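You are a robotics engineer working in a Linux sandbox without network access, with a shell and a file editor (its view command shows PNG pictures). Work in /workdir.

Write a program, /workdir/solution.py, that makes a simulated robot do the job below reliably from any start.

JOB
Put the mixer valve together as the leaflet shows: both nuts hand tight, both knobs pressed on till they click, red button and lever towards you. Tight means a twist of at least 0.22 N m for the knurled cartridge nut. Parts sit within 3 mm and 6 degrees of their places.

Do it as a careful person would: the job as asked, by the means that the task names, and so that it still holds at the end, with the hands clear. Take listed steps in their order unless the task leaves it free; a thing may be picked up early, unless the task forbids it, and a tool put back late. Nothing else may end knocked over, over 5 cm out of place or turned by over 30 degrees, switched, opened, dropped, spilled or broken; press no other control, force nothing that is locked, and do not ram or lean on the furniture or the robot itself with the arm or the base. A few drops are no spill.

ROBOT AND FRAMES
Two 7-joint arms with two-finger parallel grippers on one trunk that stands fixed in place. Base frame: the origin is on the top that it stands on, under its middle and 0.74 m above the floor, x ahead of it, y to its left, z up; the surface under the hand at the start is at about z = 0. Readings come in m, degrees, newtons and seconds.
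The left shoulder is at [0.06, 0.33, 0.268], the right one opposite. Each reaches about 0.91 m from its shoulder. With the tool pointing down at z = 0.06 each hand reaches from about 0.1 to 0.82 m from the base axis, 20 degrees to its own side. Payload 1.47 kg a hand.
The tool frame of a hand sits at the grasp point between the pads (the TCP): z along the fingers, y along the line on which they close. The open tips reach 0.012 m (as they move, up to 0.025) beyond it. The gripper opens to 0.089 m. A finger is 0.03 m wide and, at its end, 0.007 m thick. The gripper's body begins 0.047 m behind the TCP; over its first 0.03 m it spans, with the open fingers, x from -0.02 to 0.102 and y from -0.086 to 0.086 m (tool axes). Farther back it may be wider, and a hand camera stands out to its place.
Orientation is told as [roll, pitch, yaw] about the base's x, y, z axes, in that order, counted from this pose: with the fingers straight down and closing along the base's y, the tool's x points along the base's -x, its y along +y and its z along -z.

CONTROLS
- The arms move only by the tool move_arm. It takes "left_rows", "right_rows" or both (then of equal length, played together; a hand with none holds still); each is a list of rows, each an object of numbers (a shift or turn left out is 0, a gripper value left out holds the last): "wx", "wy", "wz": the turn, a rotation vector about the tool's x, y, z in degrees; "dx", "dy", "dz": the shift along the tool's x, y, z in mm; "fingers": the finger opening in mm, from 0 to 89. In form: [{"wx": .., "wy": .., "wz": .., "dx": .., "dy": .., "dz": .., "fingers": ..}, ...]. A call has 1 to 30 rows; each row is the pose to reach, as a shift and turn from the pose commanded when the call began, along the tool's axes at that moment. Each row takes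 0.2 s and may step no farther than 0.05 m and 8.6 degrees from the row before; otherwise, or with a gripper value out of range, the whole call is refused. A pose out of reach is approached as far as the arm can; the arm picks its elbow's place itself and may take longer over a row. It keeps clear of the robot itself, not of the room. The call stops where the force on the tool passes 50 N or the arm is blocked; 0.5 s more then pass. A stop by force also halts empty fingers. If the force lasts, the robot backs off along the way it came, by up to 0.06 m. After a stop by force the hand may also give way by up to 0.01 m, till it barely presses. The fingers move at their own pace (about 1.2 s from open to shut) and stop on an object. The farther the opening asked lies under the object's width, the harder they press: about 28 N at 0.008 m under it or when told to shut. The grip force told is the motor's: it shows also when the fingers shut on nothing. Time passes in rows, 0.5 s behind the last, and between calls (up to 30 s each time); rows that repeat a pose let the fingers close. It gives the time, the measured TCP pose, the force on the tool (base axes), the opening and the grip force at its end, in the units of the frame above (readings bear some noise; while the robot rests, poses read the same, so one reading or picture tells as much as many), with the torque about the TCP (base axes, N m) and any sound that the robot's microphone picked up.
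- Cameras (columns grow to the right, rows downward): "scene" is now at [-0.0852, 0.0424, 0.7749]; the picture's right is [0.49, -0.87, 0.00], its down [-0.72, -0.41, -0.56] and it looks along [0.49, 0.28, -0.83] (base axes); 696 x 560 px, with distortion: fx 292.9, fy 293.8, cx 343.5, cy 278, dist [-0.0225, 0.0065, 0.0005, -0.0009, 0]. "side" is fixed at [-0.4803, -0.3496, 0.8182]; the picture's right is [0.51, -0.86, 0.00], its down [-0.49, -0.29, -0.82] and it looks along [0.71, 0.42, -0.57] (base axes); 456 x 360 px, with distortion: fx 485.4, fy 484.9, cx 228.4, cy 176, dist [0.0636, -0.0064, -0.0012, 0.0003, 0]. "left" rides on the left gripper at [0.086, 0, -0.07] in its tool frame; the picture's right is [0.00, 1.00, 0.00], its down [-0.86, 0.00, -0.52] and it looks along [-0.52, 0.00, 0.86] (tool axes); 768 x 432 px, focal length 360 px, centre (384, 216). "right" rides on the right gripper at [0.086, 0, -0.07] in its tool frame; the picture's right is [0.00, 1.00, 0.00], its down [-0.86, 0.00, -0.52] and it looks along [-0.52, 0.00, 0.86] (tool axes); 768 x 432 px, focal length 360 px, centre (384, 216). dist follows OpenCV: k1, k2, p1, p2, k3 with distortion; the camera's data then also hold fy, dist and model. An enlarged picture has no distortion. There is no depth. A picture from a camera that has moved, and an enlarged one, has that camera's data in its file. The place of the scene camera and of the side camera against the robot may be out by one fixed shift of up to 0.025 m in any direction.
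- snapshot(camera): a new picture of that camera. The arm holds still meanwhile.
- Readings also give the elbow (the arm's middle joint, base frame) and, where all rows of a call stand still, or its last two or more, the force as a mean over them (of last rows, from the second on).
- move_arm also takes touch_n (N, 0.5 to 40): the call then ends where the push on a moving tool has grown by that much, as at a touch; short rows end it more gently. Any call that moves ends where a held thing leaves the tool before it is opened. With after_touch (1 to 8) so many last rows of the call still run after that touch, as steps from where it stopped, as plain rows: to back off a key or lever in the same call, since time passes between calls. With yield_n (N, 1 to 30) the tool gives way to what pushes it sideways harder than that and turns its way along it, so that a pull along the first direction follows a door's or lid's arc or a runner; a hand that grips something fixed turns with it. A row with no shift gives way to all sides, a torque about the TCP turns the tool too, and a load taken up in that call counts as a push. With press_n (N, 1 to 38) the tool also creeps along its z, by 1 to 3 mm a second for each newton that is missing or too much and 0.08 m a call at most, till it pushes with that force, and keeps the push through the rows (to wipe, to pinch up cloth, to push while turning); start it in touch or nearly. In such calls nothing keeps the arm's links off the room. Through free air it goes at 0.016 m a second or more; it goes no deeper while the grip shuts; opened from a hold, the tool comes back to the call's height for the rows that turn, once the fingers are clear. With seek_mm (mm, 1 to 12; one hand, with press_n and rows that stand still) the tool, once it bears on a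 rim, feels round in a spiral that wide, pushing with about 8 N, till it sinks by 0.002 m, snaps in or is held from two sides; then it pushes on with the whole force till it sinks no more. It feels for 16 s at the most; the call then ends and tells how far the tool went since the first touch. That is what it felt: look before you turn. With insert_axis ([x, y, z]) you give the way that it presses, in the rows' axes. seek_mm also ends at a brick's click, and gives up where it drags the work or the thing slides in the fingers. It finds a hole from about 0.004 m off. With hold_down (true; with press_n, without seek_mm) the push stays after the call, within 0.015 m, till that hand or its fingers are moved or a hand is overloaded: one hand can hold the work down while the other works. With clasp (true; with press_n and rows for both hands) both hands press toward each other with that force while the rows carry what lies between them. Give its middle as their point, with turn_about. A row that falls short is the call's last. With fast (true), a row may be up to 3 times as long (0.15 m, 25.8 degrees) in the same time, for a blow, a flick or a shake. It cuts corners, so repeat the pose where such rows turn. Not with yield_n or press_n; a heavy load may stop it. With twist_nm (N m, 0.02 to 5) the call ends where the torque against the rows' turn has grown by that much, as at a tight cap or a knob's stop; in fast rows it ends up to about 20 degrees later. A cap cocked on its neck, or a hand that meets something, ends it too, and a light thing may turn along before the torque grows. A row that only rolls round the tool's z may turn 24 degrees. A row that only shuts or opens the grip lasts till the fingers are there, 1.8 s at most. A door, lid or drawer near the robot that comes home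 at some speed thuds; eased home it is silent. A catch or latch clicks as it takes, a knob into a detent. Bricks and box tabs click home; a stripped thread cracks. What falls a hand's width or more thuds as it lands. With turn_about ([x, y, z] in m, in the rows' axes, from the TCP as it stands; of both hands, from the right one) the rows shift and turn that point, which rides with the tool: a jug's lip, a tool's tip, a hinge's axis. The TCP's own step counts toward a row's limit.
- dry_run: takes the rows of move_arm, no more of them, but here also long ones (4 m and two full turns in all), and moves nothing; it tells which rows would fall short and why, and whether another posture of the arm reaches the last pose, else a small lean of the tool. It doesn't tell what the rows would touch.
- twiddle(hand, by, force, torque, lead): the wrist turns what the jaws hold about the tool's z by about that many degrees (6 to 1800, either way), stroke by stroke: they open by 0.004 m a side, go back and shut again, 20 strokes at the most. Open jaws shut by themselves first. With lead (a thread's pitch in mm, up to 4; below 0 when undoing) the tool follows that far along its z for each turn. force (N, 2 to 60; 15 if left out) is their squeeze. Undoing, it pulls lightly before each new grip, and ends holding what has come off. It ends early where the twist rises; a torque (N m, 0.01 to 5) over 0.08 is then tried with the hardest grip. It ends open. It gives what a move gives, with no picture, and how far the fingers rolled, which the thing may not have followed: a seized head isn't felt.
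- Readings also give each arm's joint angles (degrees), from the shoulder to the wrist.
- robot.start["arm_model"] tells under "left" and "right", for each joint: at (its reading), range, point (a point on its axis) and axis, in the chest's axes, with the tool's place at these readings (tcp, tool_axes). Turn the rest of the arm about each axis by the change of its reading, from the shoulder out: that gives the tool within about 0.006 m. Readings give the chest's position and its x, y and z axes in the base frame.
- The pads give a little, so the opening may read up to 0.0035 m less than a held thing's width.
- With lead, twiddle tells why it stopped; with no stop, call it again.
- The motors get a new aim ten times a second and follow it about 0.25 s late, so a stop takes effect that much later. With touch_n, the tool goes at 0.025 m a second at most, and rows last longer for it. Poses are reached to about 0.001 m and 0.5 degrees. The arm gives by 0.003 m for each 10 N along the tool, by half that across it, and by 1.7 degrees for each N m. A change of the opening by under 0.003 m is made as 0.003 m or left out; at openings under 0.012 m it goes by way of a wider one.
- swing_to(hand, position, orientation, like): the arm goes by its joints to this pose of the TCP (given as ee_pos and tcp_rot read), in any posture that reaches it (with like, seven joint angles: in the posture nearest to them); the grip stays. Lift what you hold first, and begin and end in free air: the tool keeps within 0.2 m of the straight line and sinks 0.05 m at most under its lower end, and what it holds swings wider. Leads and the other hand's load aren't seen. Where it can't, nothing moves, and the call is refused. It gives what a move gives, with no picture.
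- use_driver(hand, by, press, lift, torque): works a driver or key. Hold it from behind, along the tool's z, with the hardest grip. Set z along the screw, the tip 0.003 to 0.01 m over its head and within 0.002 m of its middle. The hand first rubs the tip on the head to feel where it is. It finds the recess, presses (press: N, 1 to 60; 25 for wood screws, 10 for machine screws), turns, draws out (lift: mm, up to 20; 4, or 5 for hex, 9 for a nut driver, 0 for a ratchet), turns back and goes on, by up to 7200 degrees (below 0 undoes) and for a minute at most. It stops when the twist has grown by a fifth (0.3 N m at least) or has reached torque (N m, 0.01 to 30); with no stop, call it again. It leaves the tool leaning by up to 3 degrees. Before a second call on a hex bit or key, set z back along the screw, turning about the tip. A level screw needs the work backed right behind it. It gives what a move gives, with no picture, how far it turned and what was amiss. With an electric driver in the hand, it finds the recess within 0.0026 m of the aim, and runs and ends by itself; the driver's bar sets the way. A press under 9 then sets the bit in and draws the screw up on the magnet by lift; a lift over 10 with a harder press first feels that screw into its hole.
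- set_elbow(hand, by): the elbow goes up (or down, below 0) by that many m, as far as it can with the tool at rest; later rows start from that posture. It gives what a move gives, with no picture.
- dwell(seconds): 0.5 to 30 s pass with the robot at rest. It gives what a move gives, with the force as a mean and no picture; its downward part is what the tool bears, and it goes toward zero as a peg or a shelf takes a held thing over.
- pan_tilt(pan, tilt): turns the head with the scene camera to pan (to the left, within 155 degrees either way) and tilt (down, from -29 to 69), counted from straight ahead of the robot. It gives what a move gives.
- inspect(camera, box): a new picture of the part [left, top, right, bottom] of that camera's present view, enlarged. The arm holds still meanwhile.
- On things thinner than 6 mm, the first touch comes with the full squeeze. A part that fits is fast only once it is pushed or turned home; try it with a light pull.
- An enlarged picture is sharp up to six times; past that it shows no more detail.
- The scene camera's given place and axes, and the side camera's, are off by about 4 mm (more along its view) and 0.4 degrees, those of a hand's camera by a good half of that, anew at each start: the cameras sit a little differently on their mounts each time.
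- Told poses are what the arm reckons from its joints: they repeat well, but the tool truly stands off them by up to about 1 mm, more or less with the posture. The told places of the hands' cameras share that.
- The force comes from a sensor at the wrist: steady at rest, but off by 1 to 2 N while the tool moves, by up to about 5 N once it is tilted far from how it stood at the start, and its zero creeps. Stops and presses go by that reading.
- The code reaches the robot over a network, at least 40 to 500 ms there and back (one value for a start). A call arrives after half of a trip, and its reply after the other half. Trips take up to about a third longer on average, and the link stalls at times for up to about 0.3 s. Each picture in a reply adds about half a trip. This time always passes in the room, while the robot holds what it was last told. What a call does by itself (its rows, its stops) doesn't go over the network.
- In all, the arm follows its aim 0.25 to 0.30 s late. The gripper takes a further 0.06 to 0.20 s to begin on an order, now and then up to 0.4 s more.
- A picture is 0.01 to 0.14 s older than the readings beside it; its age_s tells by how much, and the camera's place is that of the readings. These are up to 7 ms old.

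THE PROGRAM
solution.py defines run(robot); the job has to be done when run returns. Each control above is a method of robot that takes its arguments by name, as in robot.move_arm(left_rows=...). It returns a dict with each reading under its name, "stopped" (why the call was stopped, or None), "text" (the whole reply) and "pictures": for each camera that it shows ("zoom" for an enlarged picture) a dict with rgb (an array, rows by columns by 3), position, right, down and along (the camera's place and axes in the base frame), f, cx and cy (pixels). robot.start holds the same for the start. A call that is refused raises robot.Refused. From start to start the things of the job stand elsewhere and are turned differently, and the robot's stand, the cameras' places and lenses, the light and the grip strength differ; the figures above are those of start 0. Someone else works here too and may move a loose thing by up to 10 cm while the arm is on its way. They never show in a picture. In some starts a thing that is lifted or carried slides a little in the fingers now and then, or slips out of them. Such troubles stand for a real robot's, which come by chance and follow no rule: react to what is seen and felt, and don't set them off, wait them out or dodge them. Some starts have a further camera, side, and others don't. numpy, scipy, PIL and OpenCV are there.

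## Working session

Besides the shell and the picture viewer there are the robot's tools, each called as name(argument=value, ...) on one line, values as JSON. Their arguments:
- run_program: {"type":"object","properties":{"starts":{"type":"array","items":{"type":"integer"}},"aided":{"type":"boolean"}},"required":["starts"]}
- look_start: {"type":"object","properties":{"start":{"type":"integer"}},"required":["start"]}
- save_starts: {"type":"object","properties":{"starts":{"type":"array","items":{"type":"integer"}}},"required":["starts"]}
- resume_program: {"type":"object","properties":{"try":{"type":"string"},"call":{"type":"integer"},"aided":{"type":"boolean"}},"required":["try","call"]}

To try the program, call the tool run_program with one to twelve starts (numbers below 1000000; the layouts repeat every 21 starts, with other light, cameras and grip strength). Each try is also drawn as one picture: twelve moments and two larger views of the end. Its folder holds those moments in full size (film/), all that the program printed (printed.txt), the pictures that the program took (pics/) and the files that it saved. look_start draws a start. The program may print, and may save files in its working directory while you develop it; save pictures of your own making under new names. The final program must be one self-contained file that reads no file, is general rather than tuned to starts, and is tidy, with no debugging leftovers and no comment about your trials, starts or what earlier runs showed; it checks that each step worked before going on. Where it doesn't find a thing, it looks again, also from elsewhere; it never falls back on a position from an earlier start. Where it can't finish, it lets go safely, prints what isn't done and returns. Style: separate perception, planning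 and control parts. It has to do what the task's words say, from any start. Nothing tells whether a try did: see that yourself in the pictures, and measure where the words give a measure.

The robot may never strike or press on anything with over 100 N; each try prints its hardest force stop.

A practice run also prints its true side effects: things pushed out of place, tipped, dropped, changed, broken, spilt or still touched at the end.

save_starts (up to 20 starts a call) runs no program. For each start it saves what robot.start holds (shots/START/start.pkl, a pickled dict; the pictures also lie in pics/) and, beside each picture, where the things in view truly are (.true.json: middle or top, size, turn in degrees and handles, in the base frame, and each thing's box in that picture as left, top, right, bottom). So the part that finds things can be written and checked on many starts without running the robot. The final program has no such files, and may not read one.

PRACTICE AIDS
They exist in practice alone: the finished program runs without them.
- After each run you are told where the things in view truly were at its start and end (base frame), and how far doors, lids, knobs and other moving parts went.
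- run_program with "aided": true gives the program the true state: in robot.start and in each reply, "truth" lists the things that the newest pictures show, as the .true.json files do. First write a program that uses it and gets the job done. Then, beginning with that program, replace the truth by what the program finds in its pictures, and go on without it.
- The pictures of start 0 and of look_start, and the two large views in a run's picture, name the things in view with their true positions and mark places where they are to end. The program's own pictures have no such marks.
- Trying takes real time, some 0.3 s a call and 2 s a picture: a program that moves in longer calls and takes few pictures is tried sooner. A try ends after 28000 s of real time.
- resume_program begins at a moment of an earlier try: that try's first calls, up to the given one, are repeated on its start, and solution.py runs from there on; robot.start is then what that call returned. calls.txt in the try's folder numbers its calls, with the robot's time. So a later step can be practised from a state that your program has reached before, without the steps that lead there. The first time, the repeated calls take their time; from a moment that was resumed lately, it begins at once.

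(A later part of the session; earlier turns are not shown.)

```bash
cd /workdir; cat src/g_plan.py src/h_arm.py
```

```text
# =============================================================================
# Planning: grasps and placings
# =============================================================================

# Families of postures: penalty, a member, the joint that is kept still.
FAMILIES = ((0, PLAIN, 2),
            (14, (0, 0, 35, 130, 0, 45, 0), 2), (14, (0, 0, -35, 130, 0, 45, 0), 2),
            (28, (0, -10, -35, 160, 165, -35, 0), 4), (28, (0, -10, 35, 160, -165, -35, 0), 4))
BACK_OFF = 90.0  # from a grasp up to the pose that looks at it
HOVER = 135.0  # height of a part's foot while it is carried over the valve
DETOUR = 70.0  # penalty for setting a part down and taking it anew


@dataclass
class Approach:
    """A straight way for one arm from a pose in free air down to a working pose."""
    arm: object
    high: np.ndarray
    low: np.ndarray
    angles: np.ndarray  # at the high pose
    low_angles: np.ndarray
    cost: float
    direct: bool = True  # whether the part can go to its place in this grip


def rate(world, arm, lows, highs, costs, openings, without=(), only_best=True):
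    """The approach for each pair of poses, or None where there is none (or a better one is known)."""
    kin, gaps = arm.kin, world.clearance(arm, without, column(world.other(arm)))
    tool = np.vstack([hand_balls(opening) for opening in openings])
    found = [None] * len(lows)
    best = np.full(len(lows), np.inf)
    for penalty, posture, still in FAMILIES:
        rows = np.flatnonzero(costs + penalty < (best.min() if only_best else best))
        if not len(rows):
            break
        low = kin.solve(lows[rows], kin.seeds(lows[rows], posture), still)
        rows, low = rows[kin.slack(low) > 7], low[kin.slack(low) > 7]
        high = kin.solve(highs[rows], low, still)
        sound = (kin.slack(high) > 7) & (abs(high - low).max(1) < 45) & (abs(low - posture)[:, 2:5:2].max(1) < 60)
        rows, low, high = rows[sound], low[sound], high[sound]
        if not len(rows):
            continue
        room = np.full(len(rows), AMPLE)
        for share in (0, 0.15, 0.5, 1):
            balls = kin.balls(low + share * (high - low), tool)
            balls[..., 3] += 6 * (balls[..., 3] > 20)
            room = np.minimum(room, gaps(balls))
        total = (costs[rows] + penalty + 40 * np.exp(-np.maximum(room, 0) / 8)
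                 + 25 * np.exp((7 - np.minimum(kin.slack(low), kin.slack(high))) / 8)
                 + 0.06 * norm((high - arm.angles) * JOINT_COSTS, axis=1))
        for k in np.flatnonzero((room > 0.5) & (total < best[rows])):
            row = rows[k]
            best[row], found[row] = total[k], Approach(arm, highs[row], lows[row], high[k], low[k], total[k])
    return found


def cheapest(approaches):
    return min((a for a in approaches if a), key=lambda a: a.cost, default=None)


def grip_pose(kind, spin, along=0.0, rise=0.0, lean=0.0):
    """A tool pose in the part's frame. A leaning tool holds with the low corner of its pads."""
    corner = shift(along, 0, kind.tips + rise + 7 * abs(np.sin(np.radians(lean))))
    return corner @ turn(z=spin) @ DOWN @ turn(y=lean) @ shift(8 * np.sign(lean), 0, -finger_reach(kind.width))


def over_valve(poses, foot):
    """Tool poses raised so that a part whose foot was at a height hovers over the valve."""
    return shift(z=HOVER - foot) @ poses


def plan_placing(world, arm, kind, hold, seat):
    """The best way to bring a held part, at `hold` in the tool frame, to its seat."""
    spins = range(0, 360, 15) if kind.turns == 1 else [0]
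    lows = np.array([seat @ turn(z=spin) @ inv(hold) for spin in spins])
    return cheapest(rate(world, arm, lows, over_valve(lows, seat[2, 3]), np.zeros(len(lows)), [kind.width + 6]))


def placing_costs(world, arm, kind, grips, seat):
    """What it takes to seat a part in each grip; infinite where it can't be done."""
    if kind.turns == 1:
        placing = plan_placing(world, arm, kind, inv(grips[0]), seat)
        return np.full(len(grips), placing.cost if placing else np.inf)
    lows = seat @ grips
    placings = rate(world, arm, lows, over_valve(lows, seat[2, 3]), np.zeros(len(lows)), [kind.width + 6], only_best=False)
    return np.array([placing.cost if placing else np.inf for placing in placings])


def plan_grasp(world, part, seat, without=()):
    """The best approach of either arm to a part that stands on its foot; with a seat, one that suits it."""
    kind, found = part.kind, []
    pose = part.pose @ turn(z=-yaw_of(part.pose)) if kind.turns == 1 else part.pose
    choices = np.array(list(itertools.product(kind.spins, kind.alongs, (0, 2, 4) if tilt_of(pose) > 2 else (0,))))
    openings = [kind.opening, kind.width]
    pads = np.vstack([hand_balls(opening) for opening in openings])
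    for lean in (0, 15, -15, 30, -30):
        if found and cheapest(found).cost < DETOUR + abs(lean):
            break
        grips = np.array([grip_pose(kind, *choice, lean) for choice in choices])
        costs = abs(lean) + 0.3 * abs(choices[:, 1]) + 3 * choices[:, 2] + kind.spin_cost(choices[:, 0])
        costs[lowest(carried(pose @ grips, pads)) < 1] = np.inf
        for arm in world.arms:
            placing = np.full(len(grips), np.inf)
            if seat is not None and lean == 0:
                placing = 0.5 * placing_costs(world, arm, kind, grips, seat)
            approaches = rate(world, arm, pose @ grips, pose @ grips @ shift(z=-BACK_OFF),
                              costs + np.minimum(placing, DETOUR), openings, (part, *without))
            for approach, cost in zip(approaches, placing):
                if approach:
                    approach.direct = cost < DETOUR
                    found.append(approach)
    return cheapest(found)


def plan_set_down(world, arm, kind, hold, shunned=()):
    """The best way to stand a held part on a free spot near the valve, away from the shunned points."""
    spots = level_grid(world.valve @ shift(y=-110), 330, 210, 20).reshape(-1, 3)
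    things = world.things()
    poses = [shift(*spot) @ turn(z=yaw_of(world.valve)) for spot in spots]
    balls = np.array([part_balls(Part(kind, pose)) for pose in poses])
    room = room_round(balls.reshape(-1, 4), things).reshape(balls.shape[:2]).min(1)
    reach = cdist(spots, [a.kin.base for a in world.arms])
    costs = AMPLE - room + 0.03 * norm(spots - place(world.valve), axis=1) + 0.3 * np.maximum(300 - reach.min(1), 0)
    for point in shunned:
        costs[norm(spots - point * [1, 1, 0], axis=1) < 60 + kind.body.size] = np.inf
    order = [k for k in np.argsort(costs)[:24] if room[k] > 12 and np.isfinite(costs[k])]
    if not order:
        return None
    spins = range(0, 360, 180 if kind is PLATE else 30)
    lows = np.array([poses[k] @ turn(z=spin) @ inv(hold) for k in order for spin in spins])
    return cheapest(rate(world, arm, lows, shift(z=BACK_OFF) @ lows, np.repeat(costs[order], len(spins)), [kind.opening]))


def plan_valve_view(world, arm, wrist):
    """A pose that looks down on the valve, with the wrist near an angle."""
    point = apply(world.valve, [0, 0, 155])
    turns = np.arange(-45, 46, 15)
    facing = heading(point - arm.kin.base) - 180 - arm.kin.side * wrist
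    poses = np.array([upright_tool(point, facing + angle) @ shift(15) for angle in turns])
    return cheapest(rate(world, arm, poses, poses, 0.5 * abs(turns), [arm.opening]))


def plan_search_view(world, spots, chances):
    """The pose of either hand from which its camera sees the likeliest spots."""
    likeliest = np.argsort(-chances)[:400]
    spots, chances = spots[likeliest], chances[likeliest] / chances[likeliest].sum()
    best = None
    for arm in world.arms:
        angles = stations(arm.kin, ((230, 300), (420, 260), (600, 240)), (-135, -45, 45, 135))
        balls, fixed = arm.kin.balls(angles, arm.tool_balls()), column(world.other(arm))
        clear = world.clearance(arm, other_balls=fixed)(balls) > 30
        for posture, pose, own in zip(angles[clear], arm.kin.poses(angles[clear]), balls[clear]):
            camera = pose @ arm.mount
            seen = arm.frames(camera, spots) & (norm(spots - place(camera), axis=1) < 500)
            way = 0.0004 * norm((posture - arm.angles) * JOINT_COSTS)
            if best is None or way - chances[seen].sum() < best.cost:
                seen[seen] = world.visible(place(camera), spots[seen], np.vstack([own, fixed]))
                best = cheapest([best, Approach(arm, pose, pose, posture, posture, way - chances[seen].sum())])
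    return best
# =============================================================================
# Control: one arm with its camera
# =============================================================================

ROW_KEYS = ("dx", "dy", "dz", "wx", "wy", "wz")


class Setback(Exception):
    """A step went wrong and can be tried again."""


class Slipped(Setback):
    """The held part has left the fingers."""


class GiveUp(Exception):
    """The job can't be finished."""


def camera_pose(picture):
    return frame(picture["right"], picture["down"], picture["along"], 1000 * np.array(picture["position"]))


def as_view(picture, wood=None):
    return View(picture["rgb"], camera_pose(picture), picture["f"], (picture["cx"], picture["cy"]), wood)


class Arm:
    def __init__(self, robot, hand):
        self.robot, self.hand = robot, hand
        self.kin = Kinematics(robot.start, hand)
        self.load = None  # the held part, with its pose in the tool frame
        self.valve = None  # the valve's pose as this arm reckons it
        self.read(robot.start)
        self.lens = as_view(robot.start["pictures"][hand])
        self.mount = inv(self.pose) @ self.lens.pose

    # -- state ----------------------------------------------------------------

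    def read(self, reply):
        self.pose = shift(*1000 * np.array(reply[f"{self.hand}_ee_pos"]))
        self.pose[:3, :3] = Rotation.from_euler("xyz", reply[f"{self.hand}_tcp_rot"], degrees=True).as_matrix()
        self.pose = self.pose @ DOWN
        self.angles = np.array(reply[f"{self.hand}_joint angles"], float)
        self.opening = 1000 * reply[f"{self.hand}_width"]
        self.force = np.array(reply[f"{self.hand}_contact_force"])
        self.stopped, self.text = reply["stopped"], reply["text"]
        if self.load and self.opening < self.load.kind.width - 5:
            self.load = None
            raise Slipped(place(self.pose))

    def tool_balls(self):
        return np.vstack([hand_balls(self.opening)] + ([part_balls(self.load)] if self.load else []))

    def balls(self):
        return self.kin.balls(self.angles, self.tool_balls())[0]

    def held(self):
        """The held part in the base frame."""
        return Part(self.load.kind, self.pose @ self.load.pose)

    # -- camera ---------------------------------------------------------------

    def frames(self, camera, points):
        """Which points the camera would have in its picture from a pose."""
        return self.lens.covers(self.lens.posed(camera).project(points), 25)

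    def look(self, point=None, radius=0.0):
        """A picture of the whole view, or an enlarged one round a point."""
        if point is None:
            picture = self.robot.snapshot(camera=self.hand)["pictures"][self.hand]
        else:
            lens = self.lens.posed(self.pose @ self.mount)
            half = lens.extent * np.clip(radius * lens.density(point) / lens.extent[1], 1 / 12, 1 / 2)
            middle = np.clip(lens.project(point), half, lens.extent - half)
            box = np.round(np.r_[middle - half, middle + half]).astype(int).tolist()
            picture = self.robot.inspect(camera=self.hand, box=box)["pictures"]["zoom"]
        return as_view(picture, self.lens.wood).posed(self.pose @ self.mount)

    # -- motion ---------------------------------------------------------------

    def play(self, rows, **options):
        self.read(self.robot.move_arm(**{f"{self.hand}_rows": rows}, **options))

    def glide(self, pose, step=25.0, **options):
        """Goes straight to a pose, `step` mm a row; tells whether nothing stopped it."""
        six = as_six(inv(self.pose) @ pose)
        count = int(np.clip(np.ceil(max(norm(six[:3]) / step, norm(six[3:]) / 6)), 1, 30))
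        self.play([dict(zip(ROW_KEYS, (six * k / count).tolist())) for k in range(1, count + 1)], **options)
        return not self.stopped

    def grip(self, opening):
        self.play([{"fingers": float(opening)}])

    def let_go(self, opening):
        self.load = None
        self.grip(opening)

    def swing(self, angles, pose=None):
        pose = self.kin.poses(angles)[0] if pose is None else pose
        orientation = Rotation.from_matrix((pose @ inv(DOWN))[:3, :3]).as_euler("xyz", degrees=True)
        try:
            self.read(self.robot.swing_to(hand=self.hand, position=(place(pose) / 1000).tolist(),
                                          orientation=orientation.tolist(), like=angles.tolist()))
        except self.robot.Refused as refusal:
            raise Setback(f"the {self.hand} arm can't go that way: {refusal}")
        if self.stopped:
            raise Setback(f"the {self.hand} arm was stopped: {self.stopped}")

    def follow(self, route):
        for one, other in zip(route, route[1:]):
            if abs(other - one).max() > 0.2:
                for stop in swings(self.kin, one, other):
                    self.swing(stop)

    def twiddle(self, by, lead, torque):
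        """Turns what is between the jaws; tells whether the twist rose to the torque."""
        self.read(self.robot.twiddle(hand=self.hand, by=by, force=25, torque=torque, lead=lead))
        return "rose to the torque" in self.text

    def clicked(self):
        return "snap" in self.text or "click" in self.text
```

```bash
cd /workdir; cat src/i_job.py
```

```text
# =============================================================================
# The job: keeping track of the bench
# =============================================================================


class Lookout:
    """Uses the cameras to learn where things are, and moves the arms for that."""

    def __init__(self, robot):
        self.robot = robot
        self.arms = [Arm(robot, "left"), Arm(robot, "right")]
        self.world = World(self.arms, *self.find_station())
        self.wanted = [step.kind for step in STEPS]
        self.spots = self.chances = None

    # -- moving about ---------------------------------------------------------

    def travel(self, approach):
        """Brings an arm to the top of an approach; the other one steps aside."""
        routes = plan_travel(self.world, approach) if approach else None
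        if routes is None:
            raise Setback("there is no free way")
        self.world.other(approach.arm).follow(routes[0])
        approach.arm.follow(routes[1])

    def park(self, arm, merit):
        for rest in rests(self.world, arm, merit)[:4]:
            route = plan_route(self.world, arm, rest, 25)
            if route is not None:
                return arm.follow(route)

    # -- the fixed cameras ----------------------------------------------------

    def mosaic(self, camera):
        """A fixed camera's whole view, from nine enlarged parts."""
        extent = as_view(self.robot.start["pictures"][camera]).extent
        corners = [np.array([column, row]) * extent * 0.325 for row in range(3) for column in range(3)]
        boxes = [np.r_[corner, corner + 0.35 * extent].astype(int).tolist() for corner in corners]
        tiles = [as_view(self.robot.inspect(camera=camera, box=box)["pictures"]["zoom"]) for box in boxes]
        view = stitch(tiles, tiles[4].focal)
        view.wood = wood_tones(view, level_grid(shift(230), 150, 250, 5))
        return view

    def wide_views(self):
        yield self.mosaic("scene")
        if "side" in self.robot.start["pictures"]:
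            yield self.mosaic("side")
        pan, tilt = self.robot.start["head pan, tilt"]
        for aside in (-35, 35, 0):
            self.robot.pan_tilt(pan=pan + aside, tilt=tilt)
            for arm in self.arms:
                arm.glide(turn(z=-4 * arm.kin.side) @ shift(z=30) @ arm.pose, touch_n=8)
            yield self.mosaic("scene")

    def find_station(self):
        """The poses of the valve, the leaflet and the wall."""
        for view in self.wide_views():
            score, valve = find_valve(view)
            if score > SURE:
                score, leaflet = find_leaflet(view, valve)
                if score > LIKELY:
                    return valve, leaflet, find_wall(view, valve, leaflet)
        raise GiveUp("I can't see the valve and its leaflet")

    def overview(self):
        """Looks over the whole bench with the scene camera, past the arms."""
        eye = place(camera_pose(self.robot.start["pictures"]["scene"]))
        shares = self.chances / self.chances.sum()
        for arm in self.arms:
            self.park(arm, lambda stack: np.array([-900 * shares @ behind_balls(eye, self.spots, b) for b in stack]))
        view = align_to_valve(self.mosaic("scene"), self.world.valve)
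        score, leaflet = find_leaflet(view, self.world.valve)
        if score > SURE:
            self.world.leaflet = leaflet
        self.observe(view, self.world.valve @ shift(y=-50), 510, 345)

    # -- the hands' cameras ---------------------------------------------------

    def calibrate(self, arm):
        """Measures the empty valve from three sides, which also tells how the hand's camera sits."""
        world, views = self.world, []
        for wrist in sorted([-110, 0, 110], reverse=arm.angles[6] > 0):
            self.travel(plan_valve_view(world, arm, wrist))
            if not views:
                view = arm.look()
                arm.lens.wood = view.wood = wood_tones(view, level_grid(world.valve, 300, 200, 5))
                score, valve = find_valve_closely(view, world.valve)
                if score < 0.28:
                    raise Setback("the valve isn't where it seemed to be")
            views.append(arm.look(apply(valve, [0, 0, 60]), 52 + 38 * abs(arm.pose[:3, 0] @ valve[:3, 0])))
        error, valve = fit_mount(views, valve)
        if np.median([score_of(view.posed(view.pose @ error), VALVE_TOP, valve) for view in views]) < LIKELY:
            raise Setback("the pictures of the valve don't agree")
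        arm.mount, arm.valve = arm.mount @ error, valve
        correction = valve @ inv(world.valve)
        world.valve, world.leaflet, world.wall = valve, correction @ world.leaflet, correction @ world.wall

    def prepare(self):
        for arm in self.arms:
            persist(lambda: self.calibrate(arm), 3)
        spots = level_grid(self.world.valve @ shift(y=-50), 500, 325, 25, 10).reshape(-1, 3)
        self.spots = spots[room_round(np.c_[spots, np.zeros(len(spots))], self.world.fixtures()) > 5]
        self.chances = np.exp(-(norm(self.spots - place(self.world.valve), axis=1) / 450) ** 4)
        persist(self.overview, 3)

    def observe(self, view, centre, half_x, half_y):
        """Brings the list of loose parts up to date within a window of the bench."""
        def visible(points):
            return view.covers(view.project(points)) & self.world.visible(view.eye, points)

        def covered(points):
            return (abs(apply(inv(centre), points)[:, :2]) < [half_x - 15, half_y - 15]).all(1) & visible(points)

        world = self.world
        found = find_parts(view, [kind for kind in KINDS if kind in self.wanted], level_grid(centre, half_x, half_y, 3), visible)
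        kept = [part for part in world.loose if not any(overlap(part, new) for new in found)
                and not covered(part_balls(part)[:, :3]).all()]
        ranked = sorted(found + kept, key=lambda part: -part.score)
        world.loose = [part for kind in KINDS for part in [p for p in ranked if p.kind is kind][:self.wanted.count(kind)]]
        self.chances[covered(self.spots)] *= 0.15

    def examine(self, arm, part):
        """Looks closely at a part under the hand; gives it anew, or None if it isn't there."""
        self.observe(arm.look(), shift(*part.middle[:2]), 165, 165)
        self.world.loose = [p for p in self.world.loose if p is not part]
        for rough in [p for p in self.world.loose if p.kind is part.kind and apart(p.pose, part.pose) < 25] or [part]:
            self.world.loose = [p for p in self.world.loose if p is not rough]
            near = [p.shape for p in self.world.loose + self.world.mounted if apart(p.pose, rough.pose) < 120]
            fit = refind(arm.look(rough.middle, rough.kind.body.size + 8), rough, near + [(VALVE, self.world.valve)])
            if fit.score > SURE:
                self.world.loose.append(fit)
                return fit
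        self.suspect(part.middle, 110)
        return None

    def suspect(self, point, spread):
        """Notes that a part has gone astray near a point."""
        self.chances = np.maximum(self.chances, 0.03) + np.exp(-(norm((self.spots - point)[:, :2], axis=1) / spread) ** 2)

    def search(self):
        """Takes one more look at where a missing part is likeliest to be."""
        approach = plan_search_view(self.world, self.spots, self.chances)
        self.travel(approach)
        self.observe(approach.arm.look(), self.world.valve @ shift(y=-50), 510, 345)


def persist(action, tries):
    """Repeats an action until it goes without a setback."""
    for _ in range(tries):
        try:
            return action()
        except Setback as setback:
            reason = setback
    raise GiveUp(reason)


# =============================================================================
# The job: the leaflet's steps
# =============================================================================


@dataclass
class Step:
    name: str
    kind: Kind
    along: float  # where on the valve
    foot: float  # height of the part's foot when it is home
    rest: float  # ... when it is merely put on
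    entry: float  # ... when it may first touch
    push: float = 5.0  # the force that puts it on, in N

    def seat(self, valve, foot=None):
        return valve @ shift(self.along, 0, self.foot if foot is None else foot)


STEPS = (Step("white cartridge into the hot bore", WHITE, -BORE_X, 48, 48, 73, 14),
         Step("blue cartridge into the cold bore", FLOW, BORE_X, 48, 48, 73, 14),
         Step("nut on the hot side", NUTS, -BORE_X, 66, 70.3, 84),
         Step("nut on the cold side", NUTS, BORE_X, 66, 70.3, 84),
         Step("stop ring on the white cartridge", RING, -BORE_X, 82, 82, 91),
         Step("sleeve on the hot side", SLEEVES, -BORE_X, 48, 48, 83),
         Step("sleeve on the cold side", SLEEVES, BORE_X, 48, 48, 83),
         Step("face plate", PLATE, 0, 68, 68, 93),
         Step("temperature knob", KNOB, -BORE_X, 94, 108.5, 111),
         Step("lever knob", LEVER, BORE_X, 94, 108.5, 111))
NUT_PITCH = 1.5
NUT_TORQUE = 0.35  # N m; well above the 0.22 that counts as tight
TOUCH = 4.0  # N


class Fitter:
    """Takes the parts and fits them to the valve."""

    def __init__(self, lookout):
        self.lookout, self.world = lookout, lookout.world

    # -- taking and putting down ----------------------------------------------

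    def grasp(self, approach, part):
        """Goes down an approach, closes on the part and lifts it."""
        arm, kind = approach.arm, part.kind
        if arm.glide(approach.low @ shift(z=-45), touch_n=TOUCH) and arm.glide(approach.low, 4, touch_n=TOUCH):
            arm.grip(0)
            if abs(arm.opening - kind.width) < 2.5:
                hold = inv(arm.pose) @ part.pose
                arm.load = Part(kind, shift(y=-hold[1, 3]) @ hold)
                self.world.loose.remove(part)
            else:
                arm.grip(kind.opening)
        arm.glide(approach.high, 15)
        if not arm.load:
            raise Setback(f"the fingers missed the {kind.name}")

    def take(self, part, seat):
        """Looks at a part from above and takes it; gives the approach, or None if it wasn't there."""
        approach = plan_grasp(self.world, part, seat)
        for _ in range(4):
            if approach is None:
                return self.make_room(part)
            arm = approach.arm
            arm.grip(part.kind.opening)
            self.lookout.travel(approach)
            part = self.lookout.examine(arm, part)
            if part is None:
                return None
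            approach = plan_grasp(self.world, part, seat)
            if approach and approach.arm is arm and abs(approach.angles - arm.angles).max() < 20:
                self.grasp(approach, part)
                return approach
        raise Setback(f"the {part.kind.name} can't be reached")

    def make_room(self, part):
        """Moves away the neighbour that keeps the fingers from a part."""
        for other in sorted(self.world.loose, key=lambda p: apart(p.pose, part.pose))[1:3]:
            if plan_grasp(self.world, part, None, [other]) and plan_grasp(self.world, other, None):
                return self.move_aside(other, [part.middle])
        raise Setback(f"the {part.kind.name} can't be reached")

    def move_aside(self, part, shunned):
        approach = self.take(part, None)
        if approach:
            self.set_down(approach.arm, shunned)

    def set_down(self, arm, shunned=()):
        """Stands the held part on a free spot."""
        kind = arm.load.kind
        self.measure_load(arm)
        approach = plan_set_down(self.world, arm, kind, arm.load.pose, shunned)
        self.lookout.travel(approach)
        arm.glide(shift(z=15) @ approach.low, touch_n=TOUCH)
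        if not arm.stopped:
            arm.glide(shift(z=-12) @ approach.low, 2, touch_n=TOUCH)
        part = arm.held()
        if abs(part.pose[2, 3]) > 10:
            arm.glide(approach.high)
            return self.set_down(arm, [*shunned, part.middle])
        arm.let_go(kind.opening)
        self.world.loose.append(Part(kind, shift(*part.pose[:2, 3]) @ turn(z=yaw_of(part.pose)), 1.0))
        arm.glide(approach.high, 15)

    def fetch(self, step):
        """Gives an arm that holds the step's part in a grip that suits its seat."""
        misses = 0
        for _ in range(12):
            parts = [part for part in self.world.loose if part.kind is step.kind]
            if parts:
                approach = self.take(max(parts, key=lambda part: part.score), step.seat(self.world.valve))
                if approach and approach.direct:
                    return approach.arm
                if approach:
                    self.set_down(approach.arm)
                continue
            misses += 1
            covers = [part for part in self.world.loose if part.kind is PLATE]
            if misses == 7:
                self.lookout.overview()
                continue
            if misses == 4 and covers and step.kind.body.high[2] < 20:
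                self.move_aside(covers[0], [covers[0].middle])
                self.lookout.suspect(covers[0].middle, 80)
            self.lookout.search()
        raise GiveUp(f"I can't find the {step.kind.name}")

    def measure_load(self, arm):
        part = arm.held()
        view = arm.look(part.middle, part.kind.body.size + 10)
        fit = find_in_hand(view, arm.held(), arm.pose, arm.opening)
        if fit.score > LIKELY:
            arm.load = Part(part.kind, inv(arm.pose) @ fit.pose)

    # -- fitting --------------------------------------------------------------

    def aim(self, arm, step, foot):
        """The tool pose that puts the held part upright over its seat, with its foot at a height."""
        seat = step.seat(arm.valve, foot)
        if step.kind.turns == 1:
            seat = seat @ turn(z=yaw_of(inv(seat) @ arm.held().pose))
        return seat @ inv(arm.load.pose)

    def insert(self, arm, step):
        """Lowers the held part until it rests where it belongs."""
        self.lookout.travel(plan_placing(self.world, arm, step.kind, arm.load.pose, step.seat(arm.valve)))
        for attempt in range(4):
            self.measure_load(arm)
            arm.glide(self.aim(arm, step, HOVER - 12), 8)
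            if arm.glide(self.aim(arm, step, step.entry + 3), 5, touch_n=TOUCH):
                arm.glide(self.aim(arm, step, step.rest - 4 - 0.3 * step.push), 2, touch_n=step.push)
            if attempt and arm.held().pose[2, 3] > step.rest + 2:
                arm.play([{"dz": 0.0}] * 3, press_n=8, seek_mm=2 + attempt)
                arm.glide(shift(z=step.rest - 8 - arm.held().pose[2, 3]) @ arm.pose, 2, touch_n=step.push)
            if arm.held().pose[2, 3] < step.rest + 2:
                return
            arm.glide(shift(z=HOVER - arm.held().pose[2, 3]) @ arm.pose, 10)
        self.set_down(arm)
        raise Setback("it doesn't go on")

    def screw(self, arm, step):
        """Turns the nut down until it is tight."""
        arm.let_go(NUTS.opening)
        arm.glide(step.seat(arm.valve, step.rest) @ grip_pose(NUTS, yaw_of(inv(arm.valve) @ arm.pose @ inv(DOWN))), 2)
        return any(arm.twiddle(720, NUT_PITCH, NUT_TORQUE) for _ in range(3))

    def press(self, arm, step):
        """Pushes the held knob onto its stem until it clicks."""
        arm.glide(shift(z=-32) @ arm.pose, 3, touch_n=34)
        return arm.clicked()

    def inspect_seat(self, arm, step):
        """Lifts the open hand off a part and measures where the part sits."""
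        seat, kind = step.seat(arm.valve), step.kind
        arm.glide(shift(z=HOVER - step.foot) @ arm.pose, 15)
        view = arm.look(apply(seat, kind.body.middle), kind.body.size + 14)
        return find_on_seat(view, kind, seat, [(VALVE, arm.valve)] + [part.shape for part in self.world.mounted])

    def fit(self, step):
        arm = self.fetch(step)
        self.insert(arm, step)
        firm = self.screw(arm, step) if step.kind is NUTS else self.press(arm, step) if step.rest > 100 else True
        arm.let_go(step.kind.width + 9)
        part = self.inspect_seat(arm, step)
        off = inv(step.seat(arm.valve)) @ part.pose
        if not (firm and part.score > LIKELY and norm(place(off)) < 2.2 and norm(as_six(off)[3:]) < 4.5):
            raise GiveUp(f"the {step.kind.name} isn't home")
        self.world.mounted.append(Part(step.kind, step.seat(self.world.valve)))
        self.lookout.wanted.remove(step.kind)

    def carry_out(self, step):
        def attempt():
            try:
                self.fit(step)
            except Slipped as slip:
                for arm in self.world.arms:
                    arm.grip(80)
                self.lookout.suspect(slip.args[0], 120)
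                raise

        persist(attempt, 6)

    def withdraw(self):
        """Takes the hands clear of the valve."""
        valve = np.array([[*apply(self.world.valve, [0, 0, 60]), 140]])
        for arm in self.world.arms:
            self.lookout.park(arm, lambda balls: np.minimum(ball_gaps(balls, valve), 120))


def run(robot):
    left = list(STEPS)
    try:
        lookout = Lookout(robot)
        lookout.prepare()
        fitter = Fitter(lookout)
        while left:
            fitter.carry_out(left[0])
            left.pop(0)
        fitter.withdraw()
        print("The mixer valve is assembled.")
    except GiveUp as reason:
        print(f"Stopped: {reason}. Not done: {', '.join(step.name for step in left)}.")
```

```bash
cd /workdir; cat tools/wrap.py tools/build.py tools/dev.py tools/lg.py tools/x_drop.py; ls; ls runs 2>/dev/null | tail -40
```

```text
"""Dev wrapper: runs main.py with logging."""
import sys,time,pickle,traceback,os,types
import numpy as np
def run(robot):
    M=types.ModuleType('mainmod');sys.modules['mainmod']=M
    exec(compile(SOURCE,'main.py','exec'),M.__dict__)
    np.set_printoptions(precision=2,suppress=True,linewidth=250)
    log=open('log.txt','w');rec=[];state={'t':0,'n':0}
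    def L(*a): print('%6.1f #%d'%(state['t'],state['n']),*a,file=log,flush=True)
    M.L=L
    def f(x): return np.round(np.asarray(x,float),1).tolist()
    class R:
        Refused=robot.Refused;start=robot.start
        def __getattr__(s,name):
            def call(**kw):
                state['n']+=1
                try: r=getattr(robot,name)(**kw)
                except robot.Refused as e: L('REFUSED',name,e);raise
                state['t']=r.get('time',state['t'])
                if 'truth' in r and r['truth']: state['truth']=r['truth']
                h=kw.get('hand') or ('left' if 'left_rows' in kw else 'right' if 'right_rows' in kw else None)
                if h and h+'_ee_pos' in r:
                    ex=[l for l in r['text'].split('\n') if l and 'joints allow' not in l and not l.startswith(('left_','right_','chest','head pan','time','stopped'))]
                    o={k:v for k,v in kw.items() if k not in('hand','left_rows','right_rows','position','orientation','like')}
                    rows=kw.get(h+'_rows')
                    L('  ',name[:5],h[0],(len(rows),{k:round(v,1) for k,v in rows[-1].items() if abs(v)>.05 or k=='fingers'}) if rows else '',o or '','->',f(np.array(r[h+'_ee_pos'])*1000),r[h+'_tcp_rot'],'q',np.round(r[h+'_joint angles']).astype(int).tolist(),
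                      ('dq %.0f'%abs(np.array(r[h+'_joint angles'])-kw['like']).max()) if 'like' in kw else '','F',r[h+'_contact_force'],'Mz',r[h+'_moment'][2],'w',round(r[h+'_width']*1000,1),(r['stopped'] or '')[:110],ex or '')
                if name in('inspect','snapshot'): state['told']=M.camera_pose(list(r['pictures'].values())[0])
                return r
            return call
    orig=M.Arm.look
    def look(s,*a):
        v=orig(s,*a);v.n=state['n'];v.tool=s.pose;v.hand=s.hand;v.told=state['told'];return v
    M.Arm.look=look
    def six(p): return f(M.as_six(p))
    def P(p): return '%s %.2f %s y%.1f t%.1f'%(p.kind.name,p.score,f(M.place(p.pose)),M.yaw_of(p.pose),M.tilt_of(p.pose))
    def hook(owner,name,after=None,before=None):
        o=getattr(owner,name,None)
        if o is None: return
        def w(*a,**k):
            if before: before(*a,**k)
            t=time.process_time()
            try: r=o(*a,**k)
            except Exception as e:
                if not getattr(e,'seen',0):
                    e.seen=1;L('EXC in',name,repr(e));print('%.0f'%state['t'],name,repr(e)[:110])
                raise
            dt=time.process_time()-t
            if after: after(r,dt,*a,**k)
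            return r
        setattr(owner,name,w)
    def keep(tag,view,**kw): rec.append(dict(tag=tag,n=getattr(view,'n',state['n']),camera=view.pose,tcp=getattr(view,'tool',None),hand=getattr(view,'hand',None),told=getattr(view,'told',None),wood=view.wood,**kw))
    hook(M,'find_valve',lambda r,dt,*a:L('valve',round(r[0],2),six(r[1]) if r[1] is not None else None,'wood',a[0].wood))
    hook(M,'find_leaflet',lambda r,dt,*a:L('leaflet',round(r[0],2),six(r[1])))
    hook(M,'find_wall',lambda r,dt,*a:L('wall',six(M.inv(a[1])@r)))
    hook(M,'find_valve_closely',lambda r,dt,*a:L('valve closely',round(r[0],2),six(r[1]),'wood',a[0].wood))
    def fm(r,dt,views,valve):
        L('mount error',M.as_six(r[0]),'valve',M.as_six(r[1]),[round(M.score_of(v.posed(v.pose@r[0]),M.VALVE_TOP,r[1]),2) for v in views])
        for v in views: keep('cal',v,error=r[0],valve=r[1])
    hook(M,'fit_mount',fm)
    NOM=M.frame([0,1,0],[-.856,0,-.517],[-.517,0,.856],[86,0,-70])
    hook(M.Lookout,'calibrate',lambda r,dt,s,arm:L('mount vs nominal',arm.hand,M.as_six(M.inv(NOM)@arm.mount)))
    hook(M,'align_to_valve',lambda r,dt,*a:L('scene shift',f(r.eye-a[0].eye)))
    def ob(r,dt,s,view,*a,**k):
        L('observe %.1fs'%dt,' | '.join(P(p) for p in s.world.loose));keep('observe',view,parts=[(p.kind.name,p.pose,p.score) for p in s.world.loose],valve=s.world.valve,leaflet=s.world.leaflet,wall=s.world.wall,angles=[x.angles for x in s.arms],openings=[x.opening for x in s.arms],wanted=[k.name for k in s.wanted],mounted=[(p.kind.name,p.pose) for p in s.world.mounted],window=a)
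    hook(M.Lookout,'observe',ob)
    def rf(r,dt,view,part,*a): L('refind',P(r),'was',P(part));keep('refind',view,kind=r.kind.name,pose=r.pose,start=part.pose,score=r.score)
    hook(M,'refind',rf)
    def ih(r,dt,view,part,tool,opening):
        a,b=M.inv(tool)@part.pose,M.inv(tool)@r.pose
        L('in hand %.1fs'%dt,r.kind.name,round(r.score,2),'change',M.place(b)-M.place(a),M.as_six(b@M.inv(a))[3:],'hold',M.place(b));keep('hand',view,kind=r.kind.name,pose=r.pose,start=part.pose,tool=tool,opening=opening,score=r.score)
    hook(M,'find_in_hand',ih)
    def os_(r,dt,view,kind,seat,screens):
        L('on seat',kind.name,round(r.score,2),M.as_six(M.inv(seat)@r.pose));keep('seat',view,kind=kind.name,pose=r.pose,start=seat,score=r.score)
    hook(M,'find_on_seat',os_)
    def ap(tag): return lambda r,dt,*a,**k:L(tag,'%.1fs'%dt,(r.arm.hand,round(float(r.cost),2),'direct' if r.direct else 'INDIRECT',f(M.place(r.low)),'lean %.0f'%(180-M.tilt_of(r.low)),np.round(r.low_angles).astype(int).tolist()) if r else None)
    hook(M,'plan_grasp',ap('plan_grasp'));hook(M,'plan_set_down',ap('plan_set_down'));hook(M,'plan_search_view',ap('plan_search'))
    hook(M,'plan_travel',lambda r,dt,*a:(dt>1 or r is None) and L('plan_travel %.1fs'%dt,r and [len(x) for x in r]))
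    hook(M.Fitter,'carry_out',before=lambda s,step:L('=== STEP',step.name))
    hook(M.Fitter,'insert',lambda r,dt,s,arm,step:L('inserted: foot %.1f over rest'%(arm.held().pose[2,3]-step.rest),'off',M.place(M.inv(step.seat(arm.valve))@arm.held().pose)[:2]))
    for o,n in ((M.Fitter,'fit'),(M.Fitter,'set_down'),(M.Lookout,'travel'),(M.Fitter,'withdraw')): hook(o,n)
    t0=time.time()
    try:
        EXTRA(M,L,state,keep) if EXTRA else None
        M.run(R())
    except Exception:
        L(traceback.format_exc());print(traceback.format_exc()[-500:])
    finally:
        pickle.dump(rec,open('rec.pkl','wb'));print('t',state['t'],'real %.0f cpu %.0f'%(time.time()-t0,time.process_time()))
import sys;sys.path.insert(0,'/workdir/tools')
import dev
extra=open(sys.argv[1]).read() if len(sys.argv)>1 else 'EXTRA=None\n'
open('/workdir/solution.py','w').write('SOURCE='+repr(dev.src)+'\n'+extra+open('/workdir/tools/wrap.py').read())
import sys,json,glob,pickle,time,os
sys.path.insert(0,'/workdir')
src=''.join(open(f).read()+'\n' for f in sorted(glob.glob('/workdir/src/[a-z]_*.py'))).rstrip()+'\n'
if not os.path.exists('/workdir/main.py') or open('/workdir/main.py').read()!=src: open('/workdir/main.py','w').write(src)
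import main as M
from main import *
np.set_printoptions(precision=2,suppress=True,linewidth=220)
WOOD=np.array([.27,.42,4.95])
def load(f,wood=WOOD):
    j=json.load(open(f.replace('.png','.json')));rgb=cv2.imread(f)[:,:,::-1].copy()
    v=View(rgb,frame(j['right'],j['down'],j['along'],np.array(j['position'])*1000),j['f'],(j['cx'],j['cy']),wood);v.name=f;return v
def overlay(v,items,k=1,screens=()):
    im=cv2.resize(v.rgb[:,:,::-1],None,fx=k,fy=k,interpolation=cv2.INTER_CUBIC if k>1 else cv2.INTER_AREA)
    for it in items:
        b,p=it[:2];t=edge_points(v,b,p,screens)
        for u in v.project(apply(p,t[:,:3])):
            if abs(u).max()<1e4: cv2.circle(im,tuple(((u*k-.5)*16).astype(int).tolist()),12,it[3] if len(it)>3 else (0,255,0),-1,cv2.LINE_AA,4)
        if len(it)>2 and it[2]: cv2.putText(im,it[2],tuple(np.clip(v.project(place(p))*k+[8,-8],[0,14],1e4).astype(int).tolist()),0,.5,(255,255,0),1,cv2.LINE_AA)
    return im
def sheet(ims,cols,out='/tmp/m1.png'):
    h=max(i.shape[0] for i in ims);w=max(i.shape[1] for i in ims)
    ims=[cv2.copyMakeBorder(i,0,h-i.shape[0],0,w-i.shape[1],cv2.BORDER_CONSTANT) for i in ims]
    while len(ims)%cols: ims.append(ims[0]*0)
    cv2.imwrite(out,np.vstack([np.hstack(ims[i:i+cols]) for i in range(0,len(ims),cols)]))
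def truth(n):
    T={}
    for f in glob.glob(f'/workdir/shots/{n%21}/pics/*.true.json'):
        for t in json.load(open(f))['things']: T[(t['name'],tuple(t['centre']))]=t
    return list(T.values())
def recs(run):
    run='/workdir/runs/'+run
    rec=pickle.load(open(run+'/rec.pkl','rb'))
    J=[(f,json.load(open(f))) for f in sorted(glob.glob(run+'/pics/*.json')) if '.true' not in f]
    for r in rec:
        r['view']=None
        if r.get('told') is None: continue
        c=[f for f,j in J if norm(np.array(j['position'])*1000-place(r['told']))<1e-6 and (('zoom' in f)==(r['tag'] not in('observe','far','near'))) and ('f' not in r or abs(j['f']-r['f'])<1e-6)]
        if c: r['file']=c[0].replace('.json','.png');r['view']=load(r['file'],r['wood']).posed(r['camera'])
    return rec
KN={k.name:k for k in KINDS}
class Fake:
    Refused=Exception
    def __init__(s,n): s.start=pickle.load(open(f'/workdir/shots/{n%21 if n%21<20 else 0}/start.pkl','rb'))
def world_from(run,r):
    rb=Fake(int(run.split('start')[1]));arms=[Arm(rb,'left'),Arm(rb,'right')]
    for a,q,o in zip(arms,r['angles'],r['openings']): a.angles=q;a.opening=o;a.pose=a.kin.poses(q)[0];a.valve=r['valve']
    w=World(arms,r['valve'],r['leaflet'],r['wall'])
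    w.loose=[Part(KN[n],p,s) for n,p,s in r['parts']];w.mounted=[Part(KN[n],p) for n,p in r['mounted']]
    return w
def P(p): return '%s %.2f %s y%.0f t%.0f'%(p.kind.name,p.score,place(p.pose).round(1),yaw_of(p.pose),tilt_of(p.pose))
import sys,re
# lg.py RUN [from to] [-m]   compact log; -m shows moves
a=[x for x in sys.argv[1:] if x[0]!='-'];mv='-m' in sys.argv;ob='-o' in sys.argv
import glob
f=glob.glob('/workdir/runs/'+a[0]+'/log.txt')[0];lo,hi=(float(a[1]),float(a[2])) if len(a)>1 else (0,1e9)
for l in open(f):
    try: t=float(l[:6])
    except: print(l.rstrip());continue
    if not lo<=t<=hi: continue
    l=re.sub(r'\["(left|right) joints allow[^"]*"\]','',l.rstrip());l=re.sub(r' +',' ',l).replace(', ',',').replace('np.float64','')
    l=re.sub(r'stopped in row (\d+) \((left|right) hand\): the force on the tool changed[^\[]*',r'TOUCH@\1 ',l).replace("'","").replace('touch_n','t')
    ismove=re.search(r'#\d+ (move_|swing|twidd|dwell)',l)
    if ismove and not mv and 'twidd' not in l and 'stopped' not in l and 'heard' not in l: continue
    if ' observe ' in l and not ob: continue
    print(l[:330 if ' observe ' not in l else 700])
def EXTRA(M,L,state,keep):
    import numpy as np
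    NAMES={'white':M.WHITE,'blue':M.FLOW,'nut':M.NUTS,'ring':M.RING,'sleeve':M.SLEEVES,'plate':M.PLATE,'temperature':M.KNOB,'lever':M.LEVER}
    def run(robot):
        lk=M.Lookout(robot);lk.prepare();F=M.Fitter(lk);W=lk.world
        rng=np.random.default_rng(int(abs(robot.start['left_ee_pos'][0])*1e5)+int(robot.start['pictures']['scene']['f']*10))
        order=[M.WHITE,M.NUTS,M.KNOB,M.SLEEVES,M.FLOW,M.LEVER,M.RING,M.PLATE]
        fallen=[]
        def view_from(p,h,tol):
            c=[]
            for arm in W.arms:
                poses=np.array([M.upright_tool([p[0],p[1],h],y)@M.shift(tol) for y in range(0,360,30)])
                c+=M.rate(W,arm,poses,poses,rng.uniform(0,10,len(poses)),[70])
            a=M.cheapest(c);lk.travel(a);return a.arm
        for kind in order:
            try:
                parts=[p for p in W.loose if p.kind is kind and all(M.norm(p.middle-f)>70 for f in fallen)]
                if not parts: continue
                ap=F.take(parts[0],None)
                if not ap: continue
                arm=ap.arm
                tgt=M.apply(W.valve,[rng.uniform(-220,220),rng.uniform(-190,70),0])
                foot=rng.uniform(70,150) if M.norm(tgt-M.place(W.valve))>170 else rng.uniform(110,150)
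                tl=rng.uniform(0,25)*(rng.random()<.6)
                poses=np.array([M.shift(tgt[0],tgt[1],foot)@M.turn(z=y)@M.turn(x=tl*.5,y=tl)@M.inv(arm.load.pose) for y in range(0,360,30)])
                lk.travel(M.cheapest(M.rate(W,arm,poses,poses,np.zeros(12),[70])))
                arm.load=None;v=rng.uniform(0,22);d=M.inv(arm.pose)[:3,:3]@(-W.valve[:3,1]*.7+W.valve[:3,0]*rng.uniform(-1,1))*v
                arm.play([dict(dx=d[0]*k,dy=d[1]*k,dz=d[2]*k,**({'fingers':min(89,kind.width+30)} if k>1 else {})) for k in range(1,6)])
                arm.grip(80);at=M.place(arm.pose)
                a2=view_from(at,250,30);v=a2.look();T=state.get('truth',[])
                T=T.get('things',T) if isinstance(T,dict) else T
                key=[k for k,x in NAMES.items() if x is kind][0]
                c=sorted([t for t in T if key in t['name']],key=lambda t:M.norm(np.array(t['centre'])*1000-at))
                info=dict(kind=kind.name,at=at,truth=T,valve=W.valve,leaflet=W.leaflet,wall=W.wall,angles=[x.angles for x in W.arms],openings=[x.opening for x in W.arms],parts=[(p.kind.name,p.pose,p.score) for p in W.loose],mounted=[])
                keep('far',v,f=v.focal,**info)
                L('DROP',kind.name,'foot %.0f tilt %.0f'%(foot,tl),c[:1],'dist',c and M.norm((np.array(c[0]['centre'])*1000-at)[:2]))
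                if c:
                    p=np.array(c[0]['centre'])*1000;fallen.append(p)
                    print(key,c[0]['tilt'],round(p[2]),round(M.norm((p-at)[:2])),end='; ')
                    a2=view_from(p,max(p[2],10)+115,0 if kind is not M.PLATE else 25);v=a2.look();T=state.get('truth',[]);T=T.get('things',T) if isinstance(T,dict) else T
                    info.update(truth=T,at=p,angles=[x.angles for x in W.arms],openings=[x.opening for x in W.arms])
                    keep('near',v,f=v.focal,**info)
                    v=a2.look(p,kind.body.size+12);keep('zoom',v,f=v.focal,**info)
                    W.loose.append(M.Part(M.SLEEVES if kind is M.PLATE else M.PLATE if 0 else kind,M.shift(p[0],p[1],max(p[2]-20,0)),0.01)) if 0 else None
                else: print(key,'unseen',end='; ')
            except (M.Setback,M.GiveUp) as e:
                L('skip',repr(e))
                for a in W.arms: a.let_go(80)
    M.run=run
__pycache__
explib.py
main.py
pics
runs
shots
solution.py
src
start0
tools
valves.pkl
007_start0
008_start0
009_start0
010_start0
011_start0
012_start0
013_start1
013_start11
013_start17
013_start6
014_start0
014_start10
014_start2
014_start4
015_start1
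015_start10
015_start11
015_start12
015_start2
015_start3
015_start4
015_start5
015_start6
015_start7
015_start8
015_start9
016_start3
017_start3
018_start21
018_start23
018_start24
018_start25
018_start26
018_start27
018_start28
018_start32
018_start33
018_start35
018_start37
018_start41
```

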